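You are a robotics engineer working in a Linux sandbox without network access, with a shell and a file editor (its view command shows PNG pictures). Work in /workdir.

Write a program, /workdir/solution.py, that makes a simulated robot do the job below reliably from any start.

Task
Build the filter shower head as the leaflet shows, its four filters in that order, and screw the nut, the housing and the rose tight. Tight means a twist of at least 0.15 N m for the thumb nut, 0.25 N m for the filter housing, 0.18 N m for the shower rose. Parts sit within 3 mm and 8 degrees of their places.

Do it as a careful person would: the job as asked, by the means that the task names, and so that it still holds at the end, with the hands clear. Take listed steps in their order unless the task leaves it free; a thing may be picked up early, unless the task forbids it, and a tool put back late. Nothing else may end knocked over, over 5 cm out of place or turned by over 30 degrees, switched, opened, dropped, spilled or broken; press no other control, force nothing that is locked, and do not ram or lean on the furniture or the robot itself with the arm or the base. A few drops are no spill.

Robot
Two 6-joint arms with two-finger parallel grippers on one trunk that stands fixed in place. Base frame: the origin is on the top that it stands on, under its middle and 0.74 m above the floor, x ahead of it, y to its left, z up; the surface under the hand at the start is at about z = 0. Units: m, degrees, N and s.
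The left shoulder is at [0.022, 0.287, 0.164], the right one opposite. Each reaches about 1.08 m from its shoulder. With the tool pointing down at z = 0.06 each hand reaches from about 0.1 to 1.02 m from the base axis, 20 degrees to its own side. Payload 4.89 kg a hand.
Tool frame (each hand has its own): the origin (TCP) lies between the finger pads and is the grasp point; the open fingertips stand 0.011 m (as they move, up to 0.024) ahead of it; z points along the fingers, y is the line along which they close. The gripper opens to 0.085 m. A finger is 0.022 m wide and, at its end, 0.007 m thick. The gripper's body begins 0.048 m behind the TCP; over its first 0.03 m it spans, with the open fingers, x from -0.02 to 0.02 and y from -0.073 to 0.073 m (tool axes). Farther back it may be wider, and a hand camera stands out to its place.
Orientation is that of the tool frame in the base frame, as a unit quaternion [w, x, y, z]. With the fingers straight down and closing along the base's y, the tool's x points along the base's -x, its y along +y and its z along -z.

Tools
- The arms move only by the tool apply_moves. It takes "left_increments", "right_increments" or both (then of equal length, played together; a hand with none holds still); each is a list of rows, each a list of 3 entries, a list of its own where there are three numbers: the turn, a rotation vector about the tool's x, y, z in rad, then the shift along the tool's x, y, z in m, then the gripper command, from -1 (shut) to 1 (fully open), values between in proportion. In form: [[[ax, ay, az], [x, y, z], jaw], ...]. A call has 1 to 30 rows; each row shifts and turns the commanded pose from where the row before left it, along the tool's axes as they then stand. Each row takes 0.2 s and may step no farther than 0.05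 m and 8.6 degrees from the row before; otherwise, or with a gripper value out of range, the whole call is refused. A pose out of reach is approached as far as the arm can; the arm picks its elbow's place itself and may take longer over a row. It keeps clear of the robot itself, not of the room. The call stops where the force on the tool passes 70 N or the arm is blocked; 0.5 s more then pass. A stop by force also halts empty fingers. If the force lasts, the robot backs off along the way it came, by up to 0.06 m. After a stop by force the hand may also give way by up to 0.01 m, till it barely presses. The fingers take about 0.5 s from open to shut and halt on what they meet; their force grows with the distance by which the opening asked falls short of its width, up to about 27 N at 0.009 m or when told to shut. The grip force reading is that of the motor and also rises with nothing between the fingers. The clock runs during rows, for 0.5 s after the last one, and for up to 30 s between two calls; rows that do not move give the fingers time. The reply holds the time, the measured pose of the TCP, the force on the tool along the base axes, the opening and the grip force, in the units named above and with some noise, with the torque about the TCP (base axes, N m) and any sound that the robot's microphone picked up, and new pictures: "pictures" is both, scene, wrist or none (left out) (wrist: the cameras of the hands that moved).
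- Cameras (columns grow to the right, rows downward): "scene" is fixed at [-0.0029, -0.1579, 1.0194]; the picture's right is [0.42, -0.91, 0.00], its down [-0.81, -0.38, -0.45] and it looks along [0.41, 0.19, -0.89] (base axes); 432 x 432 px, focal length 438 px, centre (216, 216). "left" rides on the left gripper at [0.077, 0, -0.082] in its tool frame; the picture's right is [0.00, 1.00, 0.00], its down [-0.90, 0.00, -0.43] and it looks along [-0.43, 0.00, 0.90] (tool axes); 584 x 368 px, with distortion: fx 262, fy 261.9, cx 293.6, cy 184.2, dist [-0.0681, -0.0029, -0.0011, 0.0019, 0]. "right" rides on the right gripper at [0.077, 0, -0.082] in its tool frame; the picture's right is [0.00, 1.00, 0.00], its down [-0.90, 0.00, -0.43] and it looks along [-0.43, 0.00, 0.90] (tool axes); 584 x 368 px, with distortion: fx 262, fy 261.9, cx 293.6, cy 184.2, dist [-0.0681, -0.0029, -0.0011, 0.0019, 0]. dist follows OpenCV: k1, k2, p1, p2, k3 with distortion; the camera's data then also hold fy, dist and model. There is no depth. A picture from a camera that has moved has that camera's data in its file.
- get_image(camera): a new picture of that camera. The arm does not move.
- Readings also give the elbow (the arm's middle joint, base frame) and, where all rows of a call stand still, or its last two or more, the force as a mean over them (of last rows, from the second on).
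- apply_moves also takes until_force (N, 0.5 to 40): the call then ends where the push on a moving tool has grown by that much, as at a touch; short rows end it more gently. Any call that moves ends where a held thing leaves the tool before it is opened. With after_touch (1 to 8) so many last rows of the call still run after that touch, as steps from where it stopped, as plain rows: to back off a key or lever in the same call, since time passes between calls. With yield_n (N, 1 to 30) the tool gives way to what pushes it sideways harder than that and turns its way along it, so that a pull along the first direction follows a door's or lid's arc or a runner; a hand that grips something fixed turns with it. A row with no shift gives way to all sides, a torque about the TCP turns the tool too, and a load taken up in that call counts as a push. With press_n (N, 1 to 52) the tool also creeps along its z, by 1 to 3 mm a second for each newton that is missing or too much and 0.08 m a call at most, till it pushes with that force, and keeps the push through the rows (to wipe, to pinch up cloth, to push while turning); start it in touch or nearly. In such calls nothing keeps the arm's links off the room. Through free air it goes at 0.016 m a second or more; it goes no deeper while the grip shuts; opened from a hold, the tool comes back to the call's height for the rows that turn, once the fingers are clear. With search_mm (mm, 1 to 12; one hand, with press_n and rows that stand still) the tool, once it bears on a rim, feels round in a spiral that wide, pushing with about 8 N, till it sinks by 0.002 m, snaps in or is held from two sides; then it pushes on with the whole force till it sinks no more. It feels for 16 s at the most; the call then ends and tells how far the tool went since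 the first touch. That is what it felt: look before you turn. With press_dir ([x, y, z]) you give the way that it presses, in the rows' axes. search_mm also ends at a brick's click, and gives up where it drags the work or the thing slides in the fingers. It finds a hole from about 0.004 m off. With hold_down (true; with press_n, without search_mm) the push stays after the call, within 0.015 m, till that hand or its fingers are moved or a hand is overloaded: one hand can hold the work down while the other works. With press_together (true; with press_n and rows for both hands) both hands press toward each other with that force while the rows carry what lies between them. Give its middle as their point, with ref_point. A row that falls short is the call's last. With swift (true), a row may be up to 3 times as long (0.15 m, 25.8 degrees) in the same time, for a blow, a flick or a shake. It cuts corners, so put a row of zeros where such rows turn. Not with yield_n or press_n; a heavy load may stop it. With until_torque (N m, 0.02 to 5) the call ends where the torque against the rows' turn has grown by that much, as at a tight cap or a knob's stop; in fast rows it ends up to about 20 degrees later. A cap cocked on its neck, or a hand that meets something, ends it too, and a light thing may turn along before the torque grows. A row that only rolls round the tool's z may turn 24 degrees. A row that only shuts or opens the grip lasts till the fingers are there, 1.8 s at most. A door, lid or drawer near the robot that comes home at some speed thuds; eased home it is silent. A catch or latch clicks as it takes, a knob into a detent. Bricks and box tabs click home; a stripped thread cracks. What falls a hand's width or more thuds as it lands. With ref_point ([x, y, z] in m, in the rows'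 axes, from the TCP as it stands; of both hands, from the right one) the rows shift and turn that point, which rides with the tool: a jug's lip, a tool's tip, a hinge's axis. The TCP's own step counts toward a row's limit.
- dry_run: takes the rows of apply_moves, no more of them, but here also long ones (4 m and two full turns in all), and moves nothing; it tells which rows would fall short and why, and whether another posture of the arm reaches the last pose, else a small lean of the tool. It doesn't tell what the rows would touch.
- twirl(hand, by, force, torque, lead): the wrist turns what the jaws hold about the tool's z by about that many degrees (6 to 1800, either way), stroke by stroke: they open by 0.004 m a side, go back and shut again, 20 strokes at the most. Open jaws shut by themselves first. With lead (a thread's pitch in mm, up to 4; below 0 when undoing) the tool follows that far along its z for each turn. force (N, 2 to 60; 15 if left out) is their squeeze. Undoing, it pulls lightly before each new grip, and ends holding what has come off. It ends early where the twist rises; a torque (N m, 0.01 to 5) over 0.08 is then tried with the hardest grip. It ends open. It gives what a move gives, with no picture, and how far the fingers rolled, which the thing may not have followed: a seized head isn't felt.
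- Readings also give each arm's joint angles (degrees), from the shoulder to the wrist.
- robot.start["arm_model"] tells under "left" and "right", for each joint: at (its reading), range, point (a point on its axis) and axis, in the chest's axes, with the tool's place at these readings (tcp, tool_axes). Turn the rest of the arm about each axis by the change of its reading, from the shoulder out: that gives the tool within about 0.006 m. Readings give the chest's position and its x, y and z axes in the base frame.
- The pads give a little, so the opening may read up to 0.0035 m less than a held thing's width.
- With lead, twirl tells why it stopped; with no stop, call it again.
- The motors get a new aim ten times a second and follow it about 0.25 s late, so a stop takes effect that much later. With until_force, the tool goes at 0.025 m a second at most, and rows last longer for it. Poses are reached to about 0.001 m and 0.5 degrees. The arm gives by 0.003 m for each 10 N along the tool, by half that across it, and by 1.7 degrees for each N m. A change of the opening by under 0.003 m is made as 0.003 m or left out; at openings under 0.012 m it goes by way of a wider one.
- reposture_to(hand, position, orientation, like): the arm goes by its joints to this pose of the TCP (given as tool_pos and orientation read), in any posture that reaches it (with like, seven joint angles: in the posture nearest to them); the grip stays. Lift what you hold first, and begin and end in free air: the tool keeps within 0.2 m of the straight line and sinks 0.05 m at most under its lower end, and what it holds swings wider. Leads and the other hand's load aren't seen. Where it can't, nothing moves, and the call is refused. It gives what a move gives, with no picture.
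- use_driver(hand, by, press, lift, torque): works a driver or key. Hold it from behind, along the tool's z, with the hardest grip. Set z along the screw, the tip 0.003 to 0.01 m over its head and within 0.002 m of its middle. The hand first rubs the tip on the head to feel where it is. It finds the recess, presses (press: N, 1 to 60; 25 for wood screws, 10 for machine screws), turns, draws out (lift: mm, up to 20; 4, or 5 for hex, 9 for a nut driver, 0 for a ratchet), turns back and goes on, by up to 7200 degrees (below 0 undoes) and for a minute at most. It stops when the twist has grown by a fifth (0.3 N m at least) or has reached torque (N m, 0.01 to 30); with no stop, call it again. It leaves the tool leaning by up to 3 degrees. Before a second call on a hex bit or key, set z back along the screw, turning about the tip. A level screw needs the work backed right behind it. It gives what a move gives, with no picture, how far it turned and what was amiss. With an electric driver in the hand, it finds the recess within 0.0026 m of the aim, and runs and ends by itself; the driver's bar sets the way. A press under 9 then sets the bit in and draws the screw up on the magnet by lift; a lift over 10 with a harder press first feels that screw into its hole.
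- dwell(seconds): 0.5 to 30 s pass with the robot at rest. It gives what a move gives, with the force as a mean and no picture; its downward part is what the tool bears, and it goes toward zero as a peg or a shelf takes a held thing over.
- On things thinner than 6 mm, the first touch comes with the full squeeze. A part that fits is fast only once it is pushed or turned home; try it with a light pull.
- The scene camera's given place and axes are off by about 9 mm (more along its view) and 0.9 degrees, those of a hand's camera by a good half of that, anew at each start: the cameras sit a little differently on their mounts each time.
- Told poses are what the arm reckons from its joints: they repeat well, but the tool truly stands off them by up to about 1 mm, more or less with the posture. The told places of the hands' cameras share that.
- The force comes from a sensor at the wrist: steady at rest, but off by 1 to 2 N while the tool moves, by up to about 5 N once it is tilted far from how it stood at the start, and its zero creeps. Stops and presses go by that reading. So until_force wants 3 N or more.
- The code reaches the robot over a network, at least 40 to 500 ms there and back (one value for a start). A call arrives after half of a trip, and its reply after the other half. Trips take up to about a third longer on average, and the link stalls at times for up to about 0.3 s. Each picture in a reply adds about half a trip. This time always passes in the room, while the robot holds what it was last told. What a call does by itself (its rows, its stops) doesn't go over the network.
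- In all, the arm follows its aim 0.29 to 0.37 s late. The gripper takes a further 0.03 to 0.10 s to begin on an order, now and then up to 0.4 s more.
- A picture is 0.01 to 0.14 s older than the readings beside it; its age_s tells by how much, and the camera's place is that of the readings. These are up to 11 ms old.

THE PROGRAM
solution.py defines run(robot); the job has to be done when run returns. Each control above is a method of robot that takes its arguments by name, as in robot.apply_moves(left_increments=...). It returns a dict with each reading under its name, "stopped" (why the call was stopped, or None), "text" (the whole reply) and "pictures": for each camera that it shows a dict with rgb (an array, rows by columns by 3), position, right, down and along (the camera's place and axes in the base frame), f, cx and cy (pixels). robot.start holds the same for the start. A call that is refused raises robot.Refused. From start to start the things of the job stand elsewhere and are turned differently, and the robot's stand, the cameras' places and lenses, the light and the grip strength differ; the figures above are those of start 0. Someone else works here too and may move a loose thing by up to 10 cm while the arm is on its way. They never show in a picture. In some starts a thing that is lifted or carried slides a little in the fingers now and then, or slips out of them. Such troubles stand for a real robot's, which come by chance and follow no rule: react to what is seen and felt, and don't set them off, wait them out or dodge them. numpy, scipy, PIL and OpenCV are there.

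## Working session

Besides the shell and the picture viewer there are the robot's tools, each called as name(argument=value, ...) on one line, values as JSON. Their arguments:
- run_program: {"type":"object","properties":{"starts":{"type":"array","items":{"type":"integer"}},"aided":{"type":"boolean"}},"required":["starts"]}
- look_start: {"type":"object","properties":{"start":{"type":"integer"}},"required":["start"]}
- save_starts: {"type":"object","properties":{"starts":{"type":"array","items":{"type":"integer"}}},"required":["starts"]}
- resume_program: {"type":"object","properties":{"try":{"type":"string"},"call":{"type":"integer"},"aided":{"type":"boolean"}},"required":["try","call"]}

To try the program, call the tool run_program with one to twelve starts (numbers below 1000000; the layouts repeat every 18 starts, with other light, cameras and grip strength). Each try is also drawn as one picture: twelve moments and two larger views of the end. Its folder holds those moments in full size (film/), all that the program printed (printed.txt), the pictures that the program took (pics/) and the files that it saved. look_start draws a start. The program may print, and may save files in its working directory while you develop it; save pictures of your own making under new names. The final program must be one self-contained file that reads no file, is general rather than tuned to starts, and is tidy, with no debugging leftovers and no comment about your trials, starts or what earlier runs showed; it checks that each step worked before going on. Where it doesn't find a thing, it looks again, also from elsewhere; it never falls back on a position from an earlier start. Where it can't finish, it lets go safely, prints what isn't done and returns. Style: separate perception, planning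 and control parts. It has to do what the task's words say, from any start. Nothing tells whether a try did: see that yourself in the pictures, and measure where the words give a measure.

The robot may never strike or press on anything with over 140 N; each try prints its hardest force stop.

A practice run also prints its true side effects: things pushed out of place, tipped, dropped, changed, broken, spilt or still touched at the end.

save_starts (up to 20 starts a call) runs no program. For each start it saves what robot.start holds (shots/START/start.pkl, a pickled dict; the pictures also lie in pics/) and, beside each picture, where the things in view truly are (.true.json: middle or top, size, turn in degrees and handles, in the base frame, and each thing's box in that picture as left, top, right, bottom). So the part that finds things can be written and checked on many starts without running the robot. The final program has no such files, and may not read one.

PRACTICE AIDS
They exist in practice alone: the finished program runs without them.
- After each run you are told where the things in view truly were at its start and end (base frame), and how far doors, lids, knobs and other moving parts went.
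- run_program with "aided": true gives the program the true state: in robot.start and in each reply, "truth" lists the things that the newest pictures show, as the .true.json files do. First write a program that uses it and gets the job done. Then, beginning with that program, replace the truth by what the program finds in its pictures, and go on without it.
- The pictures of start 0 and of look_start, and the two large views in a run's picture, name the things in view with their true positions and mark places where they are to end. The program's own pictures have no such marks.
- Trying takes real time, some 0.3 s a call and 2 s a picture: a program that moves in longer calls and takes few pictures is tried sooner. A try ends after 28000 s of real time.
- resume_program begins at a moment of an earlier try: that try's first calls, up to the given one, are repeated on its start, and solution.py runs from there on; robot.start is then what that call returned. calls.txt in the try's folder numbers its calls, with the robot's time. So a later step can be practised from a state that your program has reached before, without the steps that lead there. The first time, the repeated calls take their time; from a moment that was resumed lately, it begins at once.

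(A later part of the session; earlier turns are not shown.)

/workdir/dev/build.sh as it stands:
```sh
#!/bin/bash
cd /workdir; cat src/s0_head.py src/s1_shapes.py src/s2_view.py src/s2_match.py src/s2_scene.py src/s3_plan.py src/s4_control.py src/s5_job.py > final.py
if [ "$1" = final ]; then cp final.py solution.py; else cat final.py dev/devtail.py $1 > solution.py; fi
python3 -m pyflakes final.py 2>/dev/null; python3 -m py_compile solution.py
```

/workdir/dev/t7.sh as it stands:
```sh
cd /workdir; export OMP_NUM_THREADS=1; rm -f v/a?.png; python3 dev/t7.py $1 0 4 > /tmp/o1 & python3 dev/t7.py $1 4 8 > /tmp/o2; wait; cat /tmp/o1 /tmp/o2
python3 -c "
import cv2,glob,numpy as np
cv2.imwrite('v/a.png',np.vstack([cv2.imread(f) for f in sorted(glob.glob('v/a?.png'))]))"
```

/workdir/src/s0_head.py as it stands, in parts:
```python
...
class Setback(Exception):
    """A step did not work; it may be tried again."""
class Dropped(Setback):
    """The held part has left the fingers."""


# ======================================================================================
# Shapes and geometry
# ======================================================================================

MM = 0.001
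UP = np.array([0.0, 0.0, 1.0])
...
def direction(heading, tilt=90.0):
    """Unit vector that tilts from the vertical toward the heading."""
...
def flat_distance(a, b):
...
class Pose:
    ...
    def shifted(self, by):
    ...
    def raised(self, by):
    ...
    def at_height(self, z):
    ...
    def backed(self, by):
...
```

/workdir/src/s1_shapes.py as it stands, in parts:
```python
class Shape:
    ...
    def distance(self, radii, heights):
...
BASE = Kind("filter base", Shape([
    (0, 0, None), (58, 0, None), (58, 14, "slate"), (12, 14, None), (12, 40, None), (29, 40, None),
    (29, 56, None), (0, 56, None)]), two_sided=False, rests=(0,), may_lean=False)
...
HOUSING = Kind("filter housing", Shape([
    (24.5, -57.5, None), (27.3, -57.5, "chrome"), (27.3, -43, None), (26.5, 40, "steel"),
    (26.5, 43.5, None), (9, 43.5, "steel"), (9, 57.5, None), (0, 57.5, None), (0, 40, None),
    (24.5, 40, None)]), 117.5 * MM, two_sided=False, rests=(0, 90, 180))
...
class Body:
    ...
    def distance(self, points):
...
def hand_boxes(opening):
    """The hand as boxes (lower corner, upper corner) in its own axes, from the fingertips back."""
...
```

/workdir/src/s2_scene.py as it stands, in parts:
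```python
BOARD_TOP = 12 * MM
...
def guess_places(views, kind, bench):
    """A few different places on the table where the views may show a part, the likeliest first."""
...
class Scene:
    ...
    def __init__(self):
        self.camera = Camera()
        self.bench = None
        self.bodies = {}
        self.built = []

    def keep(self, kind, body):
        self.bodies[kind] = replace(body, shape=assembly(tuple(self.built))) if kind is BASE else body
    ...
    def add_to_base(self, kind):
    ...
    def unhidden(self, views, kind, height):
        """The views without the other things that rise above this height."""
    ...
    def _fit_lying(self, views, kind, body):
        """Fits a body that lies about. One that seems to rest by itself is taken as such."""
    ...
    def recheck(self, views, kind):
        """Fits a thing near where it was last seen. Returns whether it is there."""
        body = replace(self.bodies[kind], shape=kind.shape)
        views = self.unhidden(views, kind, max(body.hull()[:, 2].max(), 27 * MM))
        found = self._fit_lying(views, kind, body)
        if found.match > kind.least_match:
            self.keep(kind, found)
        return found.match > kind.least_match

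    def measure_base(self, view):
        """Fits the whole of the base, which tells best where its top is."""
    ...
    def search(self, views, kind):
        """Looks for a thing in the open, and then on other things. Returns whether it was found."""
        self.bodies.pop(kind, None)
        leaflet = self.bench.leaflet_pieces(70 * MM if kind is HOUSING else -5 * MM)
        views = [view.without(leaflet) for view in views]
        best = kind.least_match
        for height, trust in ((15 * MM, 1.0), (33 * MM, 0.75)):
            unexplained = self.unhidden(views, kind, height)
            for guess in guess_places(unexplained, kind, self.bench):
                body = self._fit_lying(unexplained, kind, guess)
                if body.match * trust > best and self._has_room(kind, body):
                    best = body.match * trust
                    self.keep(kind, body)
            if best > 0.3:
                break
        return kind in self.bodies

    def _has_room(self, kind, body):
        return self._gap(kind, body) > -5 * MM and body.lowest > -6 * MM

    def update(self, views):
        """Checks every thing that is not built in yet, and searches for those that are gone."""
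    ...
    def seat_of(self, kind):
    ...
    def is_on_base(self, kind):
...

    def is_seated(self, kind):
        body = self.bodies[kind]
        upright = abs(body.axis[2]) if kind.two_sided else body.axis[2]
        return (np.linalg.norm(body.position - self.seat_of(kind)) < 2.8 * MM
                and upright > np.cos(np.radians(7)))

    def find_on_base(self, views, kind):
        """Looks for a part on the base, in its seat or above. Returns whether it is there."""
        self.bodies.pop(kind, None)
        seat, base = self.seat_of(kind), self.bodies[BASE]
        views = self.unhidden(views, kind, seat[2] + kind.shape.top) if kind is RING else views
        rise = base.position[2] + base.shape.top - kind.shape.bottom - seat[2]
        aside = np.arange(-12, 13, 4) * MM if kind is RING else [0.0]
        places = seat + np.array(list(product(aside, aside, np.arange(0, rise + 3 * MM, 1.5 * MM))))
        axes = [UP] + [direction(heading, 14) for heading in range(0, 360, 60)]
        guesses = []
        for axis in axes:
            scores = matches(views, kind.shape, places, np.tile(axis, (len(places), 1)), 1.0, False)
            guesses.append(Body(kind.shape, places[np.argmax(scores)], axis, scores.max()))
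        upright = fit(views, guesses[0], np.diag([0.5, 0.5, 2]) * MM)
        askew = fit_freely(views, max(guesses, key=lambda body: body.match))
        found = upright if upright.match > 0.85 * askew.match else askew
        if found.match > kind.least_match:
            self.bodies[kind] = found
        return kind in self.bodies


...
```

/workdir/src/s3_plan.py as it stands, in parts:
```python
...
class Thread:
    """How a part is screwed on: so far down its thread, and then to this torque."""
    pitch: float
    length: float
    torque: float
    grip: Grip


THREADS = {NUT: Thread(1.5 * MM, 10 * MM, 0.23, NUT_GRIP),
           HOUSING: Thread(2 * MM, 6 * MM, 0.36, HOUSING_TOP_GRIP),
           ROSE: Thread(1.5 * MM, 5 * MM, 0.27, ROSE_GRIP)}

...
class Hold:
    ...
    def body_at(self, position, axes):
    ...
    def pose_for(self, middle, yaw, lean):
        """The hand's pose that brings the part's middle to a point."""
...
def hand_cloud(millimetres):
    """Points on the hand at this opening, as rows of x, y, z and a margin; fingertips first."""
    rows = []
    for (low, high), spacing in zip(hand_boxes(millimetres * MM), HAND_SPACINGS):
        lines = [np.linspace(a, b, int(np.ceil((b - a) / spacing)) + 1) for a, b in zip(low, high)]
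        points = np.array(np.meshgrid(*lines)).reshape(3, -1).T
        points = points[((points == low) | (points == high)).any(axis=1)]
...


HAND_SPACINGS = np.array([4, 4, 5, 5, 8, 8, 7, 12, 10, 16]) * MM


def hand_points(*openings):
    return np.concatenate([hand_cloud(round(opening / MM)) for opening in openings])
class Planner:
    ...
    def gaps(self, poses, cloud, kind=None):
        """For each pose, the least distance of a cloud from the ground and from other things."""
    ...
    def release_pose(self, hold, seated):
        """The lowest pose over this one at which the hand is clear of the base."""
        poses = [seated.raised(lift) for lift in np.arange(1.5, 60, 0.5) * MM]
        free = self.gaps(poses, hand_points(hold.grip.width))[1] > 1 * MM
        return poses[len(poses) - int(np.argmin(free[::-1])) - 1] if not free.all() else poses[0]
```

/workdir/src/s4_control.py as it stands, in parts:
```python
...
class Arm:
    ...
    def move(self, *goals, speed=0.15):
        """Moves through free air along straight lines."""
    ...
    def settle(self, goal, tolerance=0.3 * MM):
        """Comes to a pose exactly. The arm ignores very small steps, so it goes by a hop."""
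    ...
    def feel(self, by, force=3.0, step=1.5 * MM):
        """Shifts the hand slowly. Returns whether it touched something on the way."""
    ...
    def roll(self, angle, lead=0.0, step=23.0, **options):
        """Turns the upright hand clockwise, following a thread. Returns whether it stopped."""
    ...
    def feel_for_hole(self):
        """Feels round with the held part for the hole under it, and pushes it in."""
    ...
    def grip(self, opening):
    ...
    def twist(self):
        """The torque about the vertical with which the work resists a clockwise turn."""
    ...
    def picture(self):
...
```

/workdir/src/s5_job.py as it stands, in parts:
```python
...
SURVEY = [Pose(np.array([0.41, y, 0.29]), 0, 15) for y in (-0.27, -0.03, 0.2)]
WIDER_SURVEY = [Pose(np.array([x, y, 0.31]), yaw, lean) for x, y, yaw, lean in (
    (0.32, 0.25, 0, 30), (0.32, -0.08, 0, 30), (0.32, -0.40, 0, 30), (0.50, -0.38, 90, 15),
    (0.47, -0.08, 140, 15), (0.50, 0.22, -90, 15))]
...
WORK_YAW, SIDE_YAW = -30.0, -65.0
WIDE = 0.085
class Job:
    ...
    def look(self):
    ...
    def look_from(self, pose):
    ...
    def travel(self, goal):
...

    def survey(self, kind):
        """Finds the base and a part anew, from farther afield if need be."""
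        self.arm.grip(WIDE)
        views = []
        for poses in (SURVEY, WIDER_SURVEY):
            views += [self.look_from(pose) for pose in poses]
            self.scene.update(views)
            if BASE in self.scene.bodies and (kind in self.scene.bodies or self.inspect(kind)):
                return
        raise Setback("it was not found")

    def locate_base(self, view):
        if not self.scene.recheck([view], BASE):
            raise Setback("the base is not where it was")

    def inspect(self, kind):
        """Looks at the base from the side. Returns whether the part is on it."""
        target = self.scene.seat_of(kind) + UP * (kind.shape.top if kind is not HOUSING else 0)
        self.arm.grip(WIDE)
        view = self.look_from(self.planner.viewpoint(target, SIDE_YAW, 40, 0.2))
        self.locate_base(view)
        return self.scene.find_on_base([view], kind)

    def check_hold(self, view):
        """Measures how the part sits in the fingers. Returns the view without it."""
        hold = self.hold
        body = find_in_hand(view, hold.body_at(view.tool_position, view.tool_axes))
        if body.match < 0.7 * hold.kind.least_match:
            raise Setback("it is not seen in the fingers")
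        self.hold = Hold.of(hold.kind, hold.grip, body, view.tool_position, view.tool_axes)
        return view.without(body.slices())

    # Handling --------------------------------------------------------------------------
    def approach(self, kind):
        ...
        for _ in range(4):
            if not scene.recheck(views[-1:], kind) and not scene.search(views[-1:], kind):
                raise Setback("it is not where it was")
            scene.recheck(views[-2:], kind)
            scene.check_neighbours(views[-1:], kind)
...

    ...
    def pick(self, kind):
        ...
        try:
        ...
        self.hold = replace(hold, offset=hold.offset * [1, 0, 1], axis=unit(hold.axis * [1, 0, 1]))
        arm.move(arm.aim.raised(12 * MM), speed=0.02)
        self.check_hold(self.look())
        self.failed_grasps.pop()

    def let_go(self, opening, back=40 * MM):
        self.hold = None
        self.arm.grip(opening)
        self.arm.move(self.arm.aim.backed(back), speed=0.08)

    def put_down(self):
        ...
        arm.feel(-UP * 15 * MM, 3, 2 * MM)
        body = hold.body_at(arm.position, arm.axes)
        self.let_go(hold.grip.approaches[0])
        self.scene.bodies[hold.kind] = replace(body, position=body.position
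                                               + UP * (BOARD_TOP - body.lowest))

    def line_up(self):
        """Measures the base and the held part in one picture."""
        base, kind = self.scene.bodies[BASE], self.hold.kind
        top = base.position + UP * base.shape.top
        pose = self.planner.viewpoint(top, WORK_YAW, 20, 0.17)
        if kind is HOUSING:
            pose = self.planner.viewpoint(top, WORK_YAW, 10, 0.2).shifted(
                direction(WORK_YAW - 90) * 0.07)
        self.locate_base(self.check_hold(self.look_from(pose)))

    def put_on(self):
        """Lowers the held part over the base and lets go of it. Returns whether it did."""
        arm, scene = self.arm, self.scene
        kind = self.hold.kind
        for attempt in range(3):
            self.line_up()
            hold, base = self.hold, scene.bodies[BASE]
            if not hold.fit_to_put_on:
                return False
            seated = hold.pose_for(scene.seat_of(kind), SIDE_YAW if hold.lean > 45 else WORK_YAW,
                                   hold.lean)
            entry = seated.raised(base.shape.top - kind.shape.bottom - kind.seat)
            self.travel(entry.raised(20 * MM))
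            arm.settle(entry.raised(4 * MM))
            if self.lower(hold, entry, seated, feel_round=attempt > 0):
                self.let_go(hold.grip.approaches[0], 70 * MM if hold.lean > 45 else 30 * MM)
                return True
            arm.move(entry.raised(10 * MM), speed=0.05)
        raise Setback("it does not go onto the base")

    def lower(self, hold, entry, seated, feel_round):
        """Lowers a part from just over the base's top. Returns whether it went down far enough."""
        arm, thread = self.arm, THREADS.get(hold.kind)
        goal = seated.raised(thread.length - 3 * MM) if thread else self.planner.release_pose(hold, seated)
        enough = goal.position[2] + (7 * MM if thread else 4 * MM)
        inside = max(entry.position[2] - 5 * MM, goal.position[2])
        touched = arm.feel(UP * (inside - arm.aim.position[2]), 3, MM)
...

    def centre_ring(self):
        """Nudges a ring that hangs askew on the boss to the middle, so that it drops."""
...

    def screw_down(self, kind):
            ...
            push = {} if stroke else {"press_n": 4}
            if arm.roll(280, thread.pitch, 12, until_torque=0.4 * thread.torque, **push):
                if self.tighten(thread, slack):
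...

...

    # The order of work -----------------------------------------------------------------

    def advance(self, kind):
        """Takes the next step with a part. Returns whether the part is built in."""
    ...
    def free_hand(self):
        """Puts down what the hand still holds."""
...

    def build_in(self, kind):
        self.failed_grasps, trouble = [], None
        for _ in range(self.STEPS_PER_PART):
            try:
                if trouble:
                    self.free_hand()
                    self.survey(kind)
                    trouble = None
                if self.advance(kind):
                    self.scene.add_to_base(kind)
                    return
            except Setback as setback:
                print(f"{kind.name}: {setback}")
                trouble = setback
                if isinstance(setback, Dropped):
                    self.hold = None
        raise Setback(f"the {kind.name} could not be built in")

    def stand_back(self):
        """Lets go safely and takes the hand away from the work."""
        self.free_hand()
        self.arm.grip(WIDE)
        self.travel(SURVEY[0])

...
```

View /workdir/v/a.png

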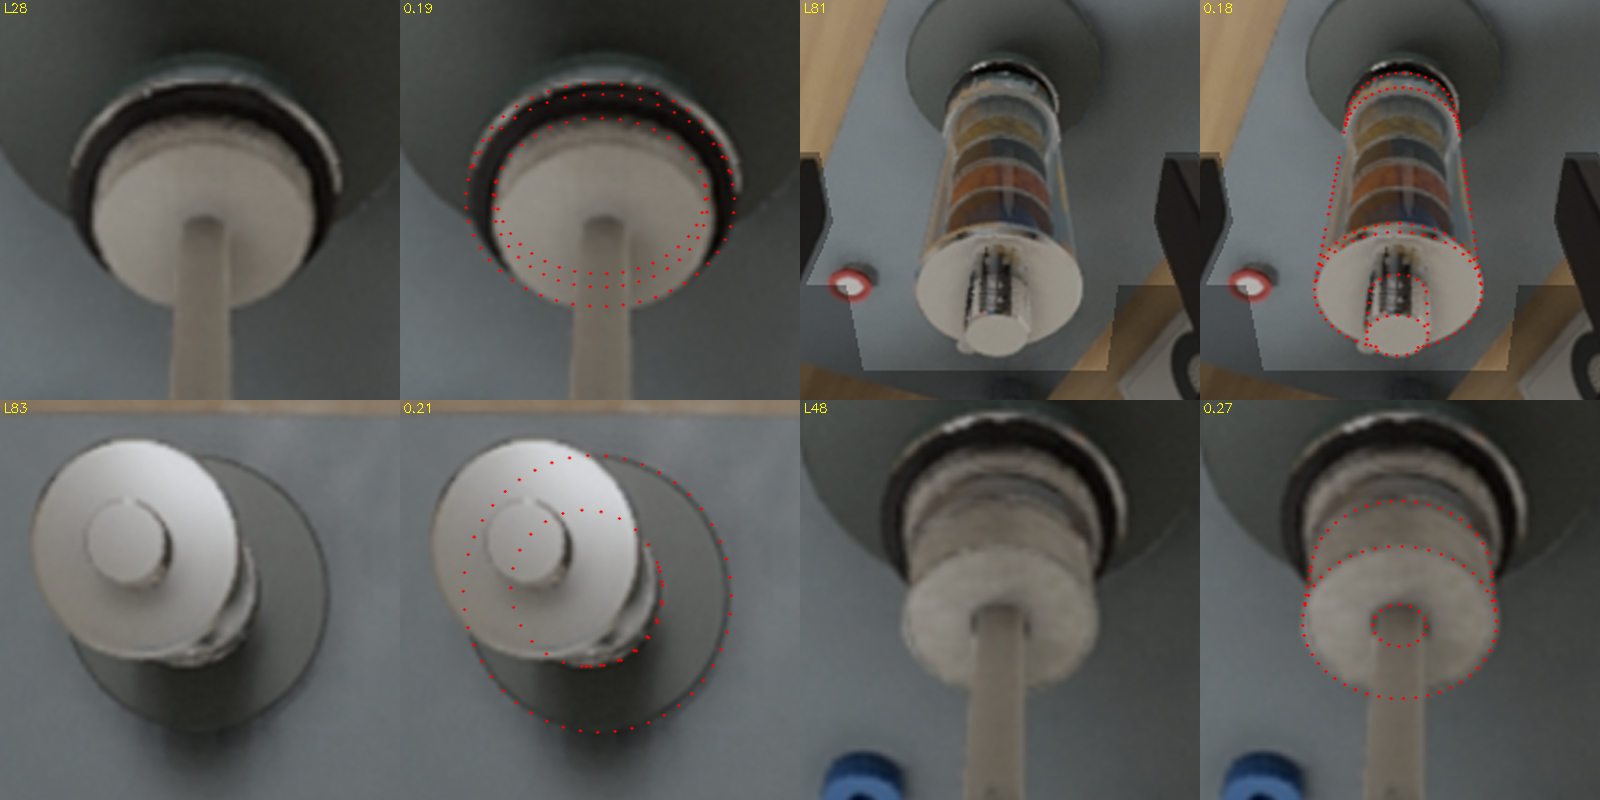

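```bash
cd /workdir && cat > dev/ed.py <<'E'
def sub(f,a,b,n=1):
    f='/workdir/src/'+f
    s=open(f).read(); assert s.count(a)>=1,(f,a); assert n==0 or s.count(a)==n,(f,a,s.count(a)); open(f,'w').write(s.replace(a,b))
def between(f,a,b,new):
    f='/workdir/src/'+f
    s=open(f).read(); assert s.count(a)==1,(f,a,s.count(a)); i=s.index(a); j=s.index(b,i+1) if b else len(s); open(f,'w').write(s[:i]+new+s[j:])
E
python3 - <<'E'
exec(open('/workdir/dev/ed.py').read())
sub('s1_shapes.py','(26.5, 43.5, None), (9, 43.5, "steel"), (9, 57.5, None), (0, 57.5, None)','(26.5, 43.5, "steel"), (9, 43.5, "steel"), (9, 57.5, "steel"), (0, 57.5, None)')
f='s2_scene.py'
between(f,'    def is_seated','    def find_on_base','''    def is_seated(self, kind):
        return self.is_on_base(kind) and (self.bodies[kind].position - self.seat_of(kind))[2] < 3.5 * MM

''')
sub(f,'''        if found.match > kind.least_match:
            self.bodies[kind] = found
        return kind in self.bodies
''','''        if found.match > 0.7 * kind.least_match:
            self.bodies[kind] = found
        return kind in self.bodies
''')
sub(f,'''        self.built = []
''','''        self.built = []
        self.false_leads = []
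''')
between(f,'        best = kind.least_match\n','    def _has_room','''        best = 0.0
        for height, trust in ((15 * MM, 1.0), (33 * MM, 0.75)):
            unexplained = self.unhidden(views, kind, height)
            for guess in guess_places(unexplained, kind, self.bench):
                body = self._fit_lying(unexplained, kind, guess)
                credit = trust * self.credit(kind, body)
                if trust * body.match > kind.least_match and credit > best and self._has_room(kind, body):
                    best = credit
                    self.keep(kind, body)
            if best > 0.3:
                break
        return kind in self.bodies

    def credit(self, kind, body):
        """A body's match, less for each time that a close look found nothing there."""
        return body.match * 0.5 ** sum(other is kind and flat_distance(place, body.position) < 15 * MM
                                       for other, place in self.false_leads)

''')
E
sed -i 's/s.find_on_base(\[v\],k); print(.NEXT.,f(s.bodies.get(k)))/object.__setattr__(k,"least_match",0.01); s.find_on_base([v],k); object.__setattr__(k,"least_match",0.2); print("NEXT",f(s.bodies.get(k)))/' dev/t11.py
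python3 dev/t11.py | head -13; bash dev/t7.sh survey 2>&1 | cut -c1-330
```

```text
26 sealing ring base [324.2 -59.8  12. ] t0 m0.36 part [321.2 -53.5  79.9] t14 m0.43 [0.323, -0.057, 0.077] NEXT [324.9 -58.5  75.9] t0 m0.12
28 sealing ring base [324.4 -60.4  12. ] t0 m0.38 part [324.4 -59.7  67.3] t0 m0.21 [0.325, -0.06, 0.07] NEXT [323.1 -52.9  81.7] t6 m0.15
43 strainer base [324.2 -60.2  12. ] t0 m0.41 part [323.5 -58.6  83.2] t0 m0.34 [0.324, -0.059, 0.084] NEXT [324.  -60.   93.2] t0 m0.04
48 fleece filter base [324.3 -60.4  12. ] t0 m0.39 part [324.3 -60.5  95.5] t0 m0.27 [0.325, -0.06, 0.096] NEXT [321.6 -54.9 101.4] t3 m0.08
53 zinc filter base [323.9 -60.4  12. ] t0 m0.39 part [323.5 -60.2 110.2] t0 m0.42 [0.324, -0.059, 0.112] NEXT [323.4 -58.6 124.6] t32 m0.07
59 carbon filter base [323.5 -61.1  12. ] t0 m0.41 part [323.4 -60.4 125.8] t0 m0.31 [0.324, -0.06, 0.128] NEXT [321.9 -56.4 131.2] t1 m0.09
66 ceramic filter base [324.  -60.1  12. ] t0 m0.42 part [324.2 -59.2 143. ] t0 m0.44 [0.325, -0.06, 0.144] NEXT [325.6 -53.5 154.1] t30 m0.09
71 thumb nut base [323.6 -60.3  12. ] t0 m0.41 part [324.  -60.  165.3] t0 m0.64 [0.324, -0.06, 0.166] NEXT [323.4 -61.2 177.3] t19 m0.05
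72 thumb nut base [322.2 -62.1  12. ] t0 m0.42 part [322.8 -61.5 156.3] t0 m0.64 [0.323, -0.061, 0.157] NEXT [320.  -58.6 121.1] t6 m0.07
81 filter housing base [322.3 -62.1  12. ] t0 m0.40 part [323.  -61.2 134.6] t0 m0.46 [0.323, -0.061, 0.135] NEXT [322.6 -61.3 180.5] t28 m0.04
82 [321.5 -58.6  12. ] t0 m0.45
83 [322.7 -59.7  12. ] t0 m0.22
84 [321.3 -62.8  12. ] t0 m0.40
111 base 0.46/0.00|thumb 0.71/0.00|washe 0.77/0.00|ceram 0.50/0.00|zinc 0.43/0.00|carbo 0.43/0.00|seali 0.55/0.00|fleec 0.72/0.00|strai 0.61/0.00 2s|spare 0.53/0.00|rose 0.26/0.11 14s|housi 0.38/0.00 7s
109 base 0.45/0.00|thumb 0.71/0.00|washe 0.77/0.00|ceram 0.50/0.00|zinc 0.44/0.00|carbo 0.41/0.00|seali 0.52/0.00|fleec 0.57/0.00|strai 0.58/0.00|spare 0.54/0.00|rose 0.52/0.00 6s|housi 0.32/0.00 8s
110 base 0.38/0.00|thumb 0.62/0.00|washe 0.67/0.00|ceram 0.46/0.00|zinc 0.51/0.00|carbo 0.43/0.00|seali 0.57/0.00|fleec 0.61/0.00|strai 0.62/0.00 2s|spare 0.57/0.00|rose 0.49/0.00 6s|housi 0.29/0.00 14s
112 base 0.42/0.00|thumb 0.55/0.00|washe 0.71/0.00|ceram 0.53/0.00|zinc 0.47/0.00|carbo 0.40/0.00|seali 0.57/0.00|fleec 0.67/0.00|strai 0.61/0.00 2s|spare 0.37/0.00|rose 0.52/0.00 7s|housi 0.36/0.00 7s
116 base 0.41/0.00|thumb 0.68/0.00|washe 0.75/0.00|ceram 0.42/0.00|zinc 0.48/0.00|carbo 0.41/0.00|seali 0.58/0.00|fleec 0.73/0.00|strai 0.60/0.00 2s|spare 0.53/0.00|rose 0.55/0.00 7s|housi 0.40/0.00 7s
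117 base 0.38/0.00|thumb 0.48/0.00|washe 0.77/0.00|ceram 0.46/0.00|zinc 0.43/0.00|carbo 0.43/0.00|seali 0.59/0.00|fleec 0.71/0.00|strai 0.54/0.00|spare 0.40/0.00|rose 0.46/0.00 5s|housi 0.39/0.00 7s
121 base 0.39/0.00|thumb 0.53/0.00|washe 0.69/0.00|ceram 0.51/0.00|zinc 0.50/0.00|carbo 0.39/0.00|seali 0.57/0.00|fleec 0.63/0.00|strai 0.66/0.00 2s|spare 0.51/0.00|rose 0.56/0.00 7s|housi 0.36/0.00 7s
125 base 0.46/0.00|thumb 0.53/0.00|washe 0.77/0.00|ceram 0.45/0.00|zinc 0.46/0.00|carbo 0.43/0.00|seali 0.49/0.00|fleec 0.69/0.00|strai 0.43/0.00 2s|spare 0.63/0.00|rose 0.35/0.00 7s|housi 0.26/0.00 16s
Traceback (most recent call last):
  File "<string>", line 3, in <module>
    cv2.imwrite('v/a.png',np.vstack([cv2.imread(f) for f in sorted(glob.glob('v/a?.png'))]))
                          ~~~~~~~~~^^^^^^^^^^^^^^^^^^^^^^^^^^^^^^^^^^^^^^^^^^^^^^^^^^^^^^^^
ValueError: need at least one array to concatenate
```

```bash
cd /workdir && python3 - <<'E'
exec(open('/workdir/dev/ed.py').read())
f='s2_scene.py'
between(f,'        found = upright if upright.match > 0.85','        return kind in self.bodies\n\n\ndef find_in','''        if askew.match > max(upright.match / 0.85, kind.least_match):
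            self.bodies[kind] = askew
        elif upright.match > 0.7 * kind.least_match:
            self.bodies[kind] = upright
''')
f='s3_plan.py'
sub(f,'''    """How a part is screwed on: so far down its thread, and then to this torque."""''','''    """How a part is screwed on: so far down its thread, and then to at least this torque."""''')
sub(f,'10 * MM, 0.23,','10 * MM, 0.15,'); sub(f,'6 * MM, 0.36,','6 * MM, 0.25,'); sub(f,'5 * MM, 0.27,','5 * MM, 0.18,')
sub(f,'''HAND_SPACINGS = np.array([4, 4, 5, 5, 8, 8, 7, 12, 10, 16]) * MM


''','')
sub(f,'''    rows = []
    for (low, high), spacing in zip(hand_boxes(millimetres * MM), HAND_SPACINGS):''','''    rows, spacings = [], np.array([4, 4, 5, 5, 8, 8, 7, 12, 10, 16]) * MM
    for (low, high), spacing in zip(hand_boxes(millimetres * MM), spacings):''')
sub(f,'''        free = self.gaps(poses, hand_points(hold.grip.width))[1] > 1 * MM''','''        free = self.gaps(poses, hand_points(hold.grip.width) * [1, 1, 1, 0])[1] > 1.5 * MM''')
f='s5_job.py'
between(f,'    def survey(self','    def inspect','''    def survey(self, kind):
        """Finds the base and a part anew, from farther afield if need be."""
        scene, views = self.scene, []
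        self.arm.grip(WIDE)
        for poses in (SURVEY, WIDER_SURVEY):
            views += [self.look_from(pose) for pose in poses]
            scene.update(views)
            if BASE not in scene.bodies:
                continue
            lying = scene.bodies.get(kind) if kind in scene.bodies and not scene.is_on_base(kind) else None
            on_base = scene.bodies[kind].match if self.inspect(kind) else 0.0
            if lying and scene.credit(kind, lying) > on_base:
                scene.bodies[kind] = lying
            if kind in scene.bodies:
                return
        raise Lost("it was not found")

    def look_at_base(self, viewpoint):
        """Finds the base from the pose that the function gives, following it if it was moved."""
        scene = self.scene
        for _ in range(3):
            base = scene.bodies[BASE]
            view = self.look_from(viewpoint())
            view = self.check_hold(view) if self.hold else view
            if not scene.recheck([view], BASE) and not scene.search([view], BASE):
                scene.bodies[BASE] = base
                break
            if flat_distance(base.position, scene.bodies[BASE].position) < 10 * MM:
                return view
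        raise Setback("the base is not where it was")

''')
between(f,'        target = self.scene.seat_of(kind) + UP','    def check_hold','''        scene, rise = self.scene, UP * (0.0 if kind is HOUSING else kind.shape.top)
        self.arm.grip(WIDE)
        view = self.look_at_base(
            lambda: self.planner.viewpoint(scene.seat_of(kind) + rise, SIDE_YAW, 40, 0.2))
        return scene.find_on_base([view], kind)

''')
sub(f,'''        if body.match < 0.7 * hold.kind.least_match:
            raise''','''        fingers = view.tool_position + hand_points(view.opening)[:, :3] @ view.tool_axes.T
        if body.match < 0.7 * hold.kind.least_match or body.distance(fingers).min() > 4 * MM:
            raise''')
sub(f,'''            if not scene.recheck(views[-1:], kind) and not scene.search(views[-1:], kind):
                raise Setback("it is not where it was")
''','''            if not scene.recheck(views[-1:], kind):
                scene.false_leads.append((kind, scene.bodies[kind].position))
                if not scene.search(views[-1:], kind):
                    raise Setback("it is not where it was")
''')
sub(f,'''        arm.move(arm.aim.raised(12 * MM), speed=0.02)
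        self.check_hold(self.look())
        self.failed_grasps.pop()

    def let_go(self, opening, back=40 * MM):
        self.hold = None
        self.arm.grip(opening)
        self.arm.move(self.arm.aim.backed(back), speed=0.08)
''','''        arm.move(arm.aim.raised(15 * MM), speed=0.02)
        if grip.hold is not None:
            self.check_hold(self.look())
            self.failed_grasps.pop()

    def let_go(self, opening, back=40 * MM):
        arm, hold = self.arm, self.hold
        if hold:
            self.scene.bodies[hold.kind] = hold.body_at(arm.position, arm.axes)
        self.hold = None
        arm.grip(opening)
        arm.move(arm.aim.backed(back), speed=0.08)
''')
between(f,'        body = hold.body_at(arm.position, arm.axes)\n        self.let_go','    def centre_ring','''        self.let_go(hold.grip.approaches[0])
        body = self.scene.bodies[hold.kind]
        self.scene.bodies[hold.kind] = replace(body, position=body.position
                                               + UP * (BOARD_TOP - body.lowest))

    def line_up(self):
        """Measures the base and the held part in one picture."""
        def viewpoint():
            base = self.scene.bodies[BASE]
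            top = base.position + UP * base.shape.top
            if self.hold.kind is not HOUSING:
                return self.planner.viewpoint(top, WORK_YAW, 20, 0.17)
            return self.planner.viewpoint(top, WORK_YAW, 10, 0.2).shifted(direction(WORK_YAW - 90) * 0.07)

        self.scene.measure_base(self.look_at_base(viewpoint))

    def put_on(self):
        """Lowers the held part over the base and lets go of it. Returns whether it did."""
        arm, scene = self.arm, self.scene
        kind = self.hold.kind
        for _ in range(3):
            self.line_up()
            hold, base = self.hold, scene.bodies[BASE]
            if not hold.fit_to_put_on:
                return False
            seated = hold.pose_for(scene.seat_of(kind), SIDE_YAW if hold.lean > 45 else WORK_YAW,
                                   hold.lean)
            entry = seated.raised(base.shape.top - kind.shape.bottom - kind.seat)
            self.travel(entry.raised(20 * MM))
            arm.settle(entry.raised(4 * MM))
            if self.lower(hold, entry, seated):
                self.let_go(hold.grip.approaches[0], 70 * MM if hold.lean > 45 else 30 * MM)
                return True
            arm.move(arm.aim.at_height(entry.position[2] + 10 * MM), speed=0.03)
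        raise Setback("it does not go onto the base")

    def lower(self, hold, entry, seated):
        """Lowers a part from just over the base's top. Returns whether it went on."""
        arm, thread = self.arm, THREADS.get(hold.kind)
        goal = seated.raised(thread.length - 3 * MM) if thread else self.planner.release_pose(hold, seated)
        goal, top = goal.position[2], entry.position[2]
        enough = goal + (7 * MM if thread else 4 * MM)
        for _ in range(3):
            touched = False
            for height, force, step in ((max(top - 6 * MM, goal), 3, MM), (goal, 5, 2.5 * MM)):
                if not touched and arm.aim.position[2] > height + 0.1 * MM:
                    touched = arm.feel(UP * (height - arm.aim.position[2]), force, step)
            before = arm.position[2]
            if before > enough:
                arm.feel_for_hole()
            if arm.position[2] < enough or arm.position[2] > before - 2 * MM:
                break
        return arm.position[2] < (enough if thread else max(enough, top - 10 * MM))

''')
between(f,'            if arm.roll(280','    # The order of work','''            if (arm.roll(280, thread.pitch, 12, until_torque=0.5 * thread.torque, **push)
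                    and self.tighten(thread, slack) > thread.torque + 0.035):
                self.tight.add(kind)
                break
            rise = max(0.0, rise - thread.pitch * (first_yaw - arm.aim.yaw) / 360)
            arm.grip(grip.width + 9 * MM)
        self.let_go(grip.width + 12 * MM)

    def tighten(self, thread, slack):
        """Turns on in small steps with the hardest grip. Returns the most that the thread bore."""
        arm, most = self.arm, 0.0
        arm.grip(0.0)
        for step in range(16):
            if arm.joints[-1] > 168 or most > 1.5 * thread.torque or step > 4 and most < 0.05:
                break
            arm.roll(3, thread.pitch)
            most = max(most, arm.twist() - slack)
        return most

''')
between(f,'    def build_in','    def stand_back','''    def build_in(self, kind):
        self.failed_grasps, setbacks, must_look = [], [], False
        for _ in range(self.STEPS_PER_PART):
            try:
                if must_look:
                    self.free_hand()
                    self.survey(kind)
                    must_look = False
                if self.advance(kind):
                    self.scene.add_to_base(kind)
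                    return
            except Setback as setback:
                print(f"{kind.name}: {setback}")
                setbacks.append(setback)
                must_look = True
                if isinstance(setback, Dropped):
                    self.hold = None
                if sum(isinstance(past, Lost) for past in setbacks) > 2:
                    break
        raise Setback(f"the {kind.name} could not be built in")

''')
sub('s0_head.py','''    """The held part has left the fingers."""
''','''    """The held part has left the fingers."""


class Lost(Setback):
    """A search of the whole table did not find a thing."""
''')
E
dev/build.sh
```

```text
(no output)
```

run_program(starts=[252,253,254,256,257,258], aided=true)

```text
start 252: the program ran to its end; ended at 1394 s after 654 calls; force stops 0; side effects: none; picture: runs/032_start252/film.png
truly, at the start (base frame, m): sealing ring middle [0.295, 0.08, 0.023], turned -90.0 degrees; strainer middle [0.405, 0.119, 0.016], turned -13.0 degrees; fleece filter middle [0.399, 0.204, 0.02], turned 95.0 degrees; zinc filter middle [0.441, -0.073, 0.02], turned 170.0 degrees; carbon filter middle [0.295, 0.209, 0.02], turned 116.0 degrees; ceramic filter middle [0.502, 0.242, 0.02], turned 54.0 degrees; washer middle [0.295, -0.275, 0.023], turned -90.0 degrees; thumb nut middle [0.342, -0.217, 0.018], turned 5.0 degrees; filter housing middle [0.452, -0.249, 0.039], turned 21.0 degrees; shower rose middle [0.465, -0.354, 0.033], turned 40.0 degrees; shower head leaflet middle [0.651, -0.108, 0.133], turned -89.0 degrees; shower parts board middle [0.375, -0.06, 0.012], turned -90.0 degrees; filter base middle [0.325, -0.06, 0.088], turned -90.0 degrees
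truly, at the end (base frame, m): sealing ring middle [0.329, -0.063, 0.07], turned 148.0 degrees; strainer middle [0.329, -0.064, 0.084], turned -46.0 degrees; fleece filter middle [0.329, -0.064, 0.096], turned 59.0 degrees; zinc filter middle [0.329, -0.064, 0.112], turned 87.0 degrees; carbon filter middle [0.329, -0.064, 0.128], turned 82.0 degrees; ceramic filter middle [0.329, -0.064, 0.144], turned 57.0 degrees; washer middle [0.33, -0.063, 0.175], turned -121.0 degrees; thumb nut middle [0.329, -0.063, 0.157], turned -46.0 degrees; filter housing middle [0.329, -0.063, 0.129], turned -153.0 degrees; shower rose middle [0.329, -0.063, 0.198], turned 0.0 degrees; filter base middle [0.329, -0.063, 0.088], turned -103.0 degrees; shower head leaflet middle [0.651, -0.108, 0.133], turned -89.0 degrees; shower parts board middle [0.375, -0.061, 0.012], turned -90.0 degrees
sealing ring: it is not seen in the fingers
sealing ring: it is not seen in the fingers
sealing ring: it is not seen in the fingers
sealing ring: it is not seen in the fingers
The shower head is built and tight.
calls 654 pics 97 t1394 cpu72

start 253: the program ran to its end; ended at 1130 s after 543 calls; force stops 0; side effects: none; picture: runs/032_start253/film.png
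truly, at the start (base frame, m): sealing ring middle [0.295, 0.08, 0.023], turned -90.0 degrees; strainer middle [0.427, -0.002, 0.016], turned -172.0 degrees; fleece filter middle [0.293, 0.153, 0.02], turned -8.0 degrees; zinc filter middle [0.501, 0.097, 0.02], turned 12.0 degrees; carbon filter middle [0.356, 0.235, 0.02], turned 125.0 degrees; ceramic filter middle [0.445, 0.25, 0.02], turned 66.0 degrees; washer middle [0.295, -0.275, 0.023], turned -90.0 degrees; thumb nut middle [0.464, -0.301, 0.018], turned -12.0 degrees; filter housing middle [0.388, 0.08, 0.039], turned 124.0 degrees; shower rose middle [0.321, -0.185, 0.033], turned 7.0 degrees; shower head leaflet middle [0.64, 0.029, 0.133], turned -90.0 degrees; shower parts board middle [0.375, -0.06, 0.012], turned -90.0 degrees; filter base middle [0.325, -0.06, 0.088], turned -90.0 degrees
truly, at the end (base frame, m): sealing ring middle [0.322, -0.064, 0.07], turned -121.0 degrees; strainer middle [0.323, -0.064, 0.084], turned -155.0 degrees; fleece filter middle [0.323, -0.065, 0.096], turned -18.0 degrees; zinc filter middle [0.322, -0.065, 0.112], turned -22.0 degrees; carbon filter middle [0.322, -0.065, 0.128], turned 90.0 degrees; ceramic filter middle [0.323, -0.065, 0.144], turned 29.0 degrees; washer middle [0.322, -0.064, 0.175], turned -108.0 degrees; filter housing middle [0.322, -0.064, 0.129], turned -115.0 degrees; shower rose middle [0.322, -0.064, 0.198], turned -24.0 degrees; filter base middle [0.322, -0.064, 0.088], turned -99.0 degrees; shower parts board middle [0.375, -0.06, 0.012], turned -90.0 degrees; shower head leaflet middle [0.64, 0.029, 0.133], turned -90.0 degrees
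The shower head is built and tight.
calls 543 pics 69 t1130 cpu69

start 254: the program did not end by itself; ended at 46 s after 21 calls; force stops 0; side effects: none; picture: runs/032_start254/film.png
truly, at the start (base frame, m): sealing ring middle [0.245, 0.13, 0.023], turned -90.0 degrees; strainer middle [0.354, 0.109, 0.016], turned -19.0 degrees; fleece filter middle [0.261, 0.214, 0.02], turned -61.0 degrees; zinc filter middle [0.378, 0.012, 0.02], turned 10.0 degrees; carbon filter middle [0.39, 0.219, 0.02], turned -21.0 degrees; ceramic filter middle [0.417, 0.309, 0.02], turned -161.0 degrees; washer middle [0.245, -0.225, 0.023], turned -90.0 degrees; thumb nut middle [0.277, -0.133, 0.018], turned -77.0 degrees; filter housing middle [0.434, 0.111, 0.039], turned -152.0 degrees; shower rose middle [0.437, -0.235, 0.033], turned -4.0 degrees; shower head leaflet middle [0.593, 0.009, 0.133], turned -90.0 degrees; shower parts board middle [0.325, -0.01, 0.012], turned -90.0 degrees; filter base middle [0.275, -0.01, 0.088], turned -90.0 degrees
truly, at the end (base frame, m): sealing ring middle [0.245, 0.13, 0.023], turned -90.0 degrees; strainer middle [0.354, 0.109, 0.016], turned -19.0 degrees; fleece filter middle [0.261, 0.214, 0.02], turned -61.0 degrees; zinc filter middle [0.378, 0.012, 0.02], turned 10.0 degrees; carbon filter middle [0.39, 0.219, 0.02], turned -21.0 degrees; ceramic filter middle [0.417, 0.309, 0.02], turned -161.0 degrees; washer middle [0.245, -0.225, 0.023], turned -90.0 degrees; thumb nut middle [0.277, -0.133, 0.018], turned -77.0 degrees; filter housing middle [0.434, 0.111, 0.039], turned -152.0 degrees; shower rose middle [0.437, -0.235, 0.033], turned -4.0 degrees; filter base middle [0.275, -0.01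, 0.088], turned -90.0 degrees; shower parts board middle [0.325, -0.01, 0.012], turned -90.0 degrees; shower head leaflet middle [0.593, 0.009, 0.133], turned -90.0 degrees

start 256: the program ran to its end; ended at 1140 s after 553 calls; force stops 0; side effects: none; picture: runs/032_start256/film.png
truly, at the start (base frame, m): sealing ring middle [0.295, 0.08, 0.023], turned -90.0 degrees; strainer middle [0.443, 0.002, 0.016], turned -117.0 degrees; fleece filter middle [0.381, 0.272, 0.02], turned 29.0 degrees; zinc filter middle [0.415, 0.089, 0.02], turned -113.0 degrees; carbon filter middle [0.449, 0.238, 0.02], turned -139.0 degrees; ceramic filter middle [0.362, 0.201, 0.02], turned 110.0 degrees; thumb nut middle [0.324, -0.149, 0.018], turned -90.0 degrees; filter housing middle [0.446, -0.131, 0.039], turned 47.0 degrees; shower rose middle [0.433, -0.323, 0.033], turned -77.0 degrees; shower head leaflet middle [0.643, -0.004, 0.133], turned -90.0 degrees; shower parts board middle [0.375, -0.06, 0.012], turned -90.0 degrees; filter base middle [0.325, -0.06, 0.088], turned -90.0 degrees
truly, at the end (base frame, m): sealing ring middle [0.328, -0.063, 0.07], turned -113.0 degrees; strainer middle [0.328, -0.064, 0.084], turned -139.0 degrees; fleece filter middle [0.328, -0.064, 0.096], turned 5.0 degrees; zinc filter middle [0.328, -0.064, 0.112], turned -142.0 degrees; carbon filter middle [0.328, -0.064, 0.128], turned -172.0 degrees; ceramic filter middle [0.328, -0.064, 0.144], turned 82.0 degrees; washer middle [0.327, -0.063, 0.175], turned -113.0 degrees; thumb nut middle [0.328, -0.063, 0.157], turned 165.0 degrees; filter housing middle [0.328, -0.063, 0.129], turned -108.0 degrees; shower rose middle [0.328, -0.063,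 0.198], turned -110.0 degrees; filter base middle [0.328, -0.063, 0.088], turned -94.0 degrees; shower parts board middle [0.375, -0.06, 0.012], turned -90.0 degrees; shower head leaflet middle [0.643, -0.004, 0.133], turned -90.0 degrees
zinc filter: it left the fingers
The shower head is built and tight.
calls 553 pics 73 t1140 cpu66

start 257: the program ran to its end; ended at 1288 s after 582 calls; force stops 1, the hardest at 70 N; side effects: none; picture: runs/032_start257/film.png
truly, at the start (base frame, m): sealing ring middle [0.295, 0.08, 0.023], turned -90.0 degrees; strainer middle [0.384, 0.063, 0.016], turned -63.0 degrees; fleece filter middle [0.432, 0.226, 0.02], turned -122.0 degrees; zinc filter middle [0.493, 0.026, 0.02], turned 162.0 degrees; carbon filter middle [0.364, 0.217, 0.02], turned -114.0 degrees; ceramic filter middle [0.498, 0.194, 0.02], turned -84.0 degrees; washer middle [0.295, -0.275, 0.023], turned -90.0 degrees; thumb nut middle [0.318, -0.329, 0.018], turned 49.0 degrees; filter housing middle [0.434, -0.255, 0.039], turned -37.0 degrees; shower rose middle [0.435, -0.336, 0.033], turned 171.0 degrees; shower head leaflet middle [0.651, -0.073, 0.133], turned -89.0 degrees; filter base middle [0.325, -0.06, 0.088], turned -90.0 degrees; shower parts board middle [0.375, -0.06, 0.012], turned -90.0 degrees
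truly, at the end (base frame, m): sealing ring middle [0.325, -0.063, 0.07], turned -156.0 degrees; strainer middle [0.325, -0.064, 0.084], turned -83.0 degrees; fleece filter middle [0.326, -0.063, 0.096], turned -145.0 degrees; zinc filter middle [0.326, -0.063, 0.112], turned 137.0 degrees; carbon filter middle [0.325, -0.064, 0.128], turned -142.0 degrees; ceramic filter middle [0.325, -0.064, 0.144], turned -113.0 degrees; washer middle [0.325, -0.064, 0.175], turned -115.0 degrees; thumb nut middle [0.325, -0.063, 0.157], turned 12.0 degrees; filter housing middle [0.325, -0.063, 0.129], turned -57.0 degrees; shower rose middle [0.325, -0.063, 0.198], turned 143.0 degrees; filter base middle [0.325, -0.063, 0.088], turned -93.0 degrees; shower parts board middle [0.375, -0.061, 0.012], turned -90.0 degrees; shower head leaflet middle [0.651, -0.073, 0.133], turned -89.0 degrees
sealing ring: it is not seen in the fingers
The shower head is built and tight.
calls 582 pics 73 t1288 cpu63

start 258: the program ran to its end; ended at 1276 s after 666 calls; force stops 0; side effects: none; picture: runs/032_start258/film.png
truly, at the start (base frame, m): sealing ring middle [0.295, 0.08, 0.023], turned -90.0 degrees; strainer middle [0.352, -0.163, 0.016], turned 65.0 degrees; fleece filter middle [0.457, 0.231, 0.02], turned -15.0 degrees; zinc filter middle [0.442, -0.077, 0.02], turned 131.0 degrees; carbon filter middle [0.358, 0.238, 0.02], turned -37.0 degrees; ceramic filter middle [0.46, 0.165, 0.02], turned -90.0 degrees; washer middle [0.295, -0.275, 0.023], turned -90.0 degrees; thumb nut middle [0.295, -0.195, 0.018], turned -90.0 degrees; filter housing middle [0.389, -0.248, 0.039], turned -2.0 degrees; shower rose middle [0.378, -0.381, 0.033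], turned 62.0 degrees; shower head leaflet middle [0.625, -0.101, 0.133], turned -91.0 degrees; filter base middle [0.325, -0.06, 0.088], turned -90.0 degrees; shower parts board middle [0.375, -0.06, 0.012], turned -90.0 degrees
truly, at the end (base frame, m): sealing ring middle [0.32, -0.064, 0.07], turned -111.0 degrees; strainer middle [0.32, -0.063, 0.084], turned -44.0 degrees; fleece filter middle [0.32, -0.063, 0.096], turned -20.0 degrees; zinc filter middle [0.32, -0.063, 0.112], turned 59.0 degrees; carbon filter middle [0.321, -0.063, 0.128], turned -71.0 degrees; ceramic filter middle [0.32, -0.063, 0.144], turned -131.0 degrees; washer middle [0.32, -0.063, 0.175], turned -109.0 degrees; filter housing middle [0.321, -0.063, 0.129], turned -52.0 degrees; shower rose middle [0.321, -0.063, 0.198], turned 82.0 degrees; shower head leaflet middle [0.625, -0.101, 0.133], turned -91.0 degrees; filter base middle [0.321, -0.063, 0.088], turned -93.0 degrees; shower parts board middle [0.375, -0.06, 0.012], turned -90.0 degrees
thumb nut: the fingers did not close on it
shower rose: it is not seen in the fingers
shower rose: it is not seen in the fingers
The shower head is built and tight.
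calls 666 pics 94 t1276 cpu99
```

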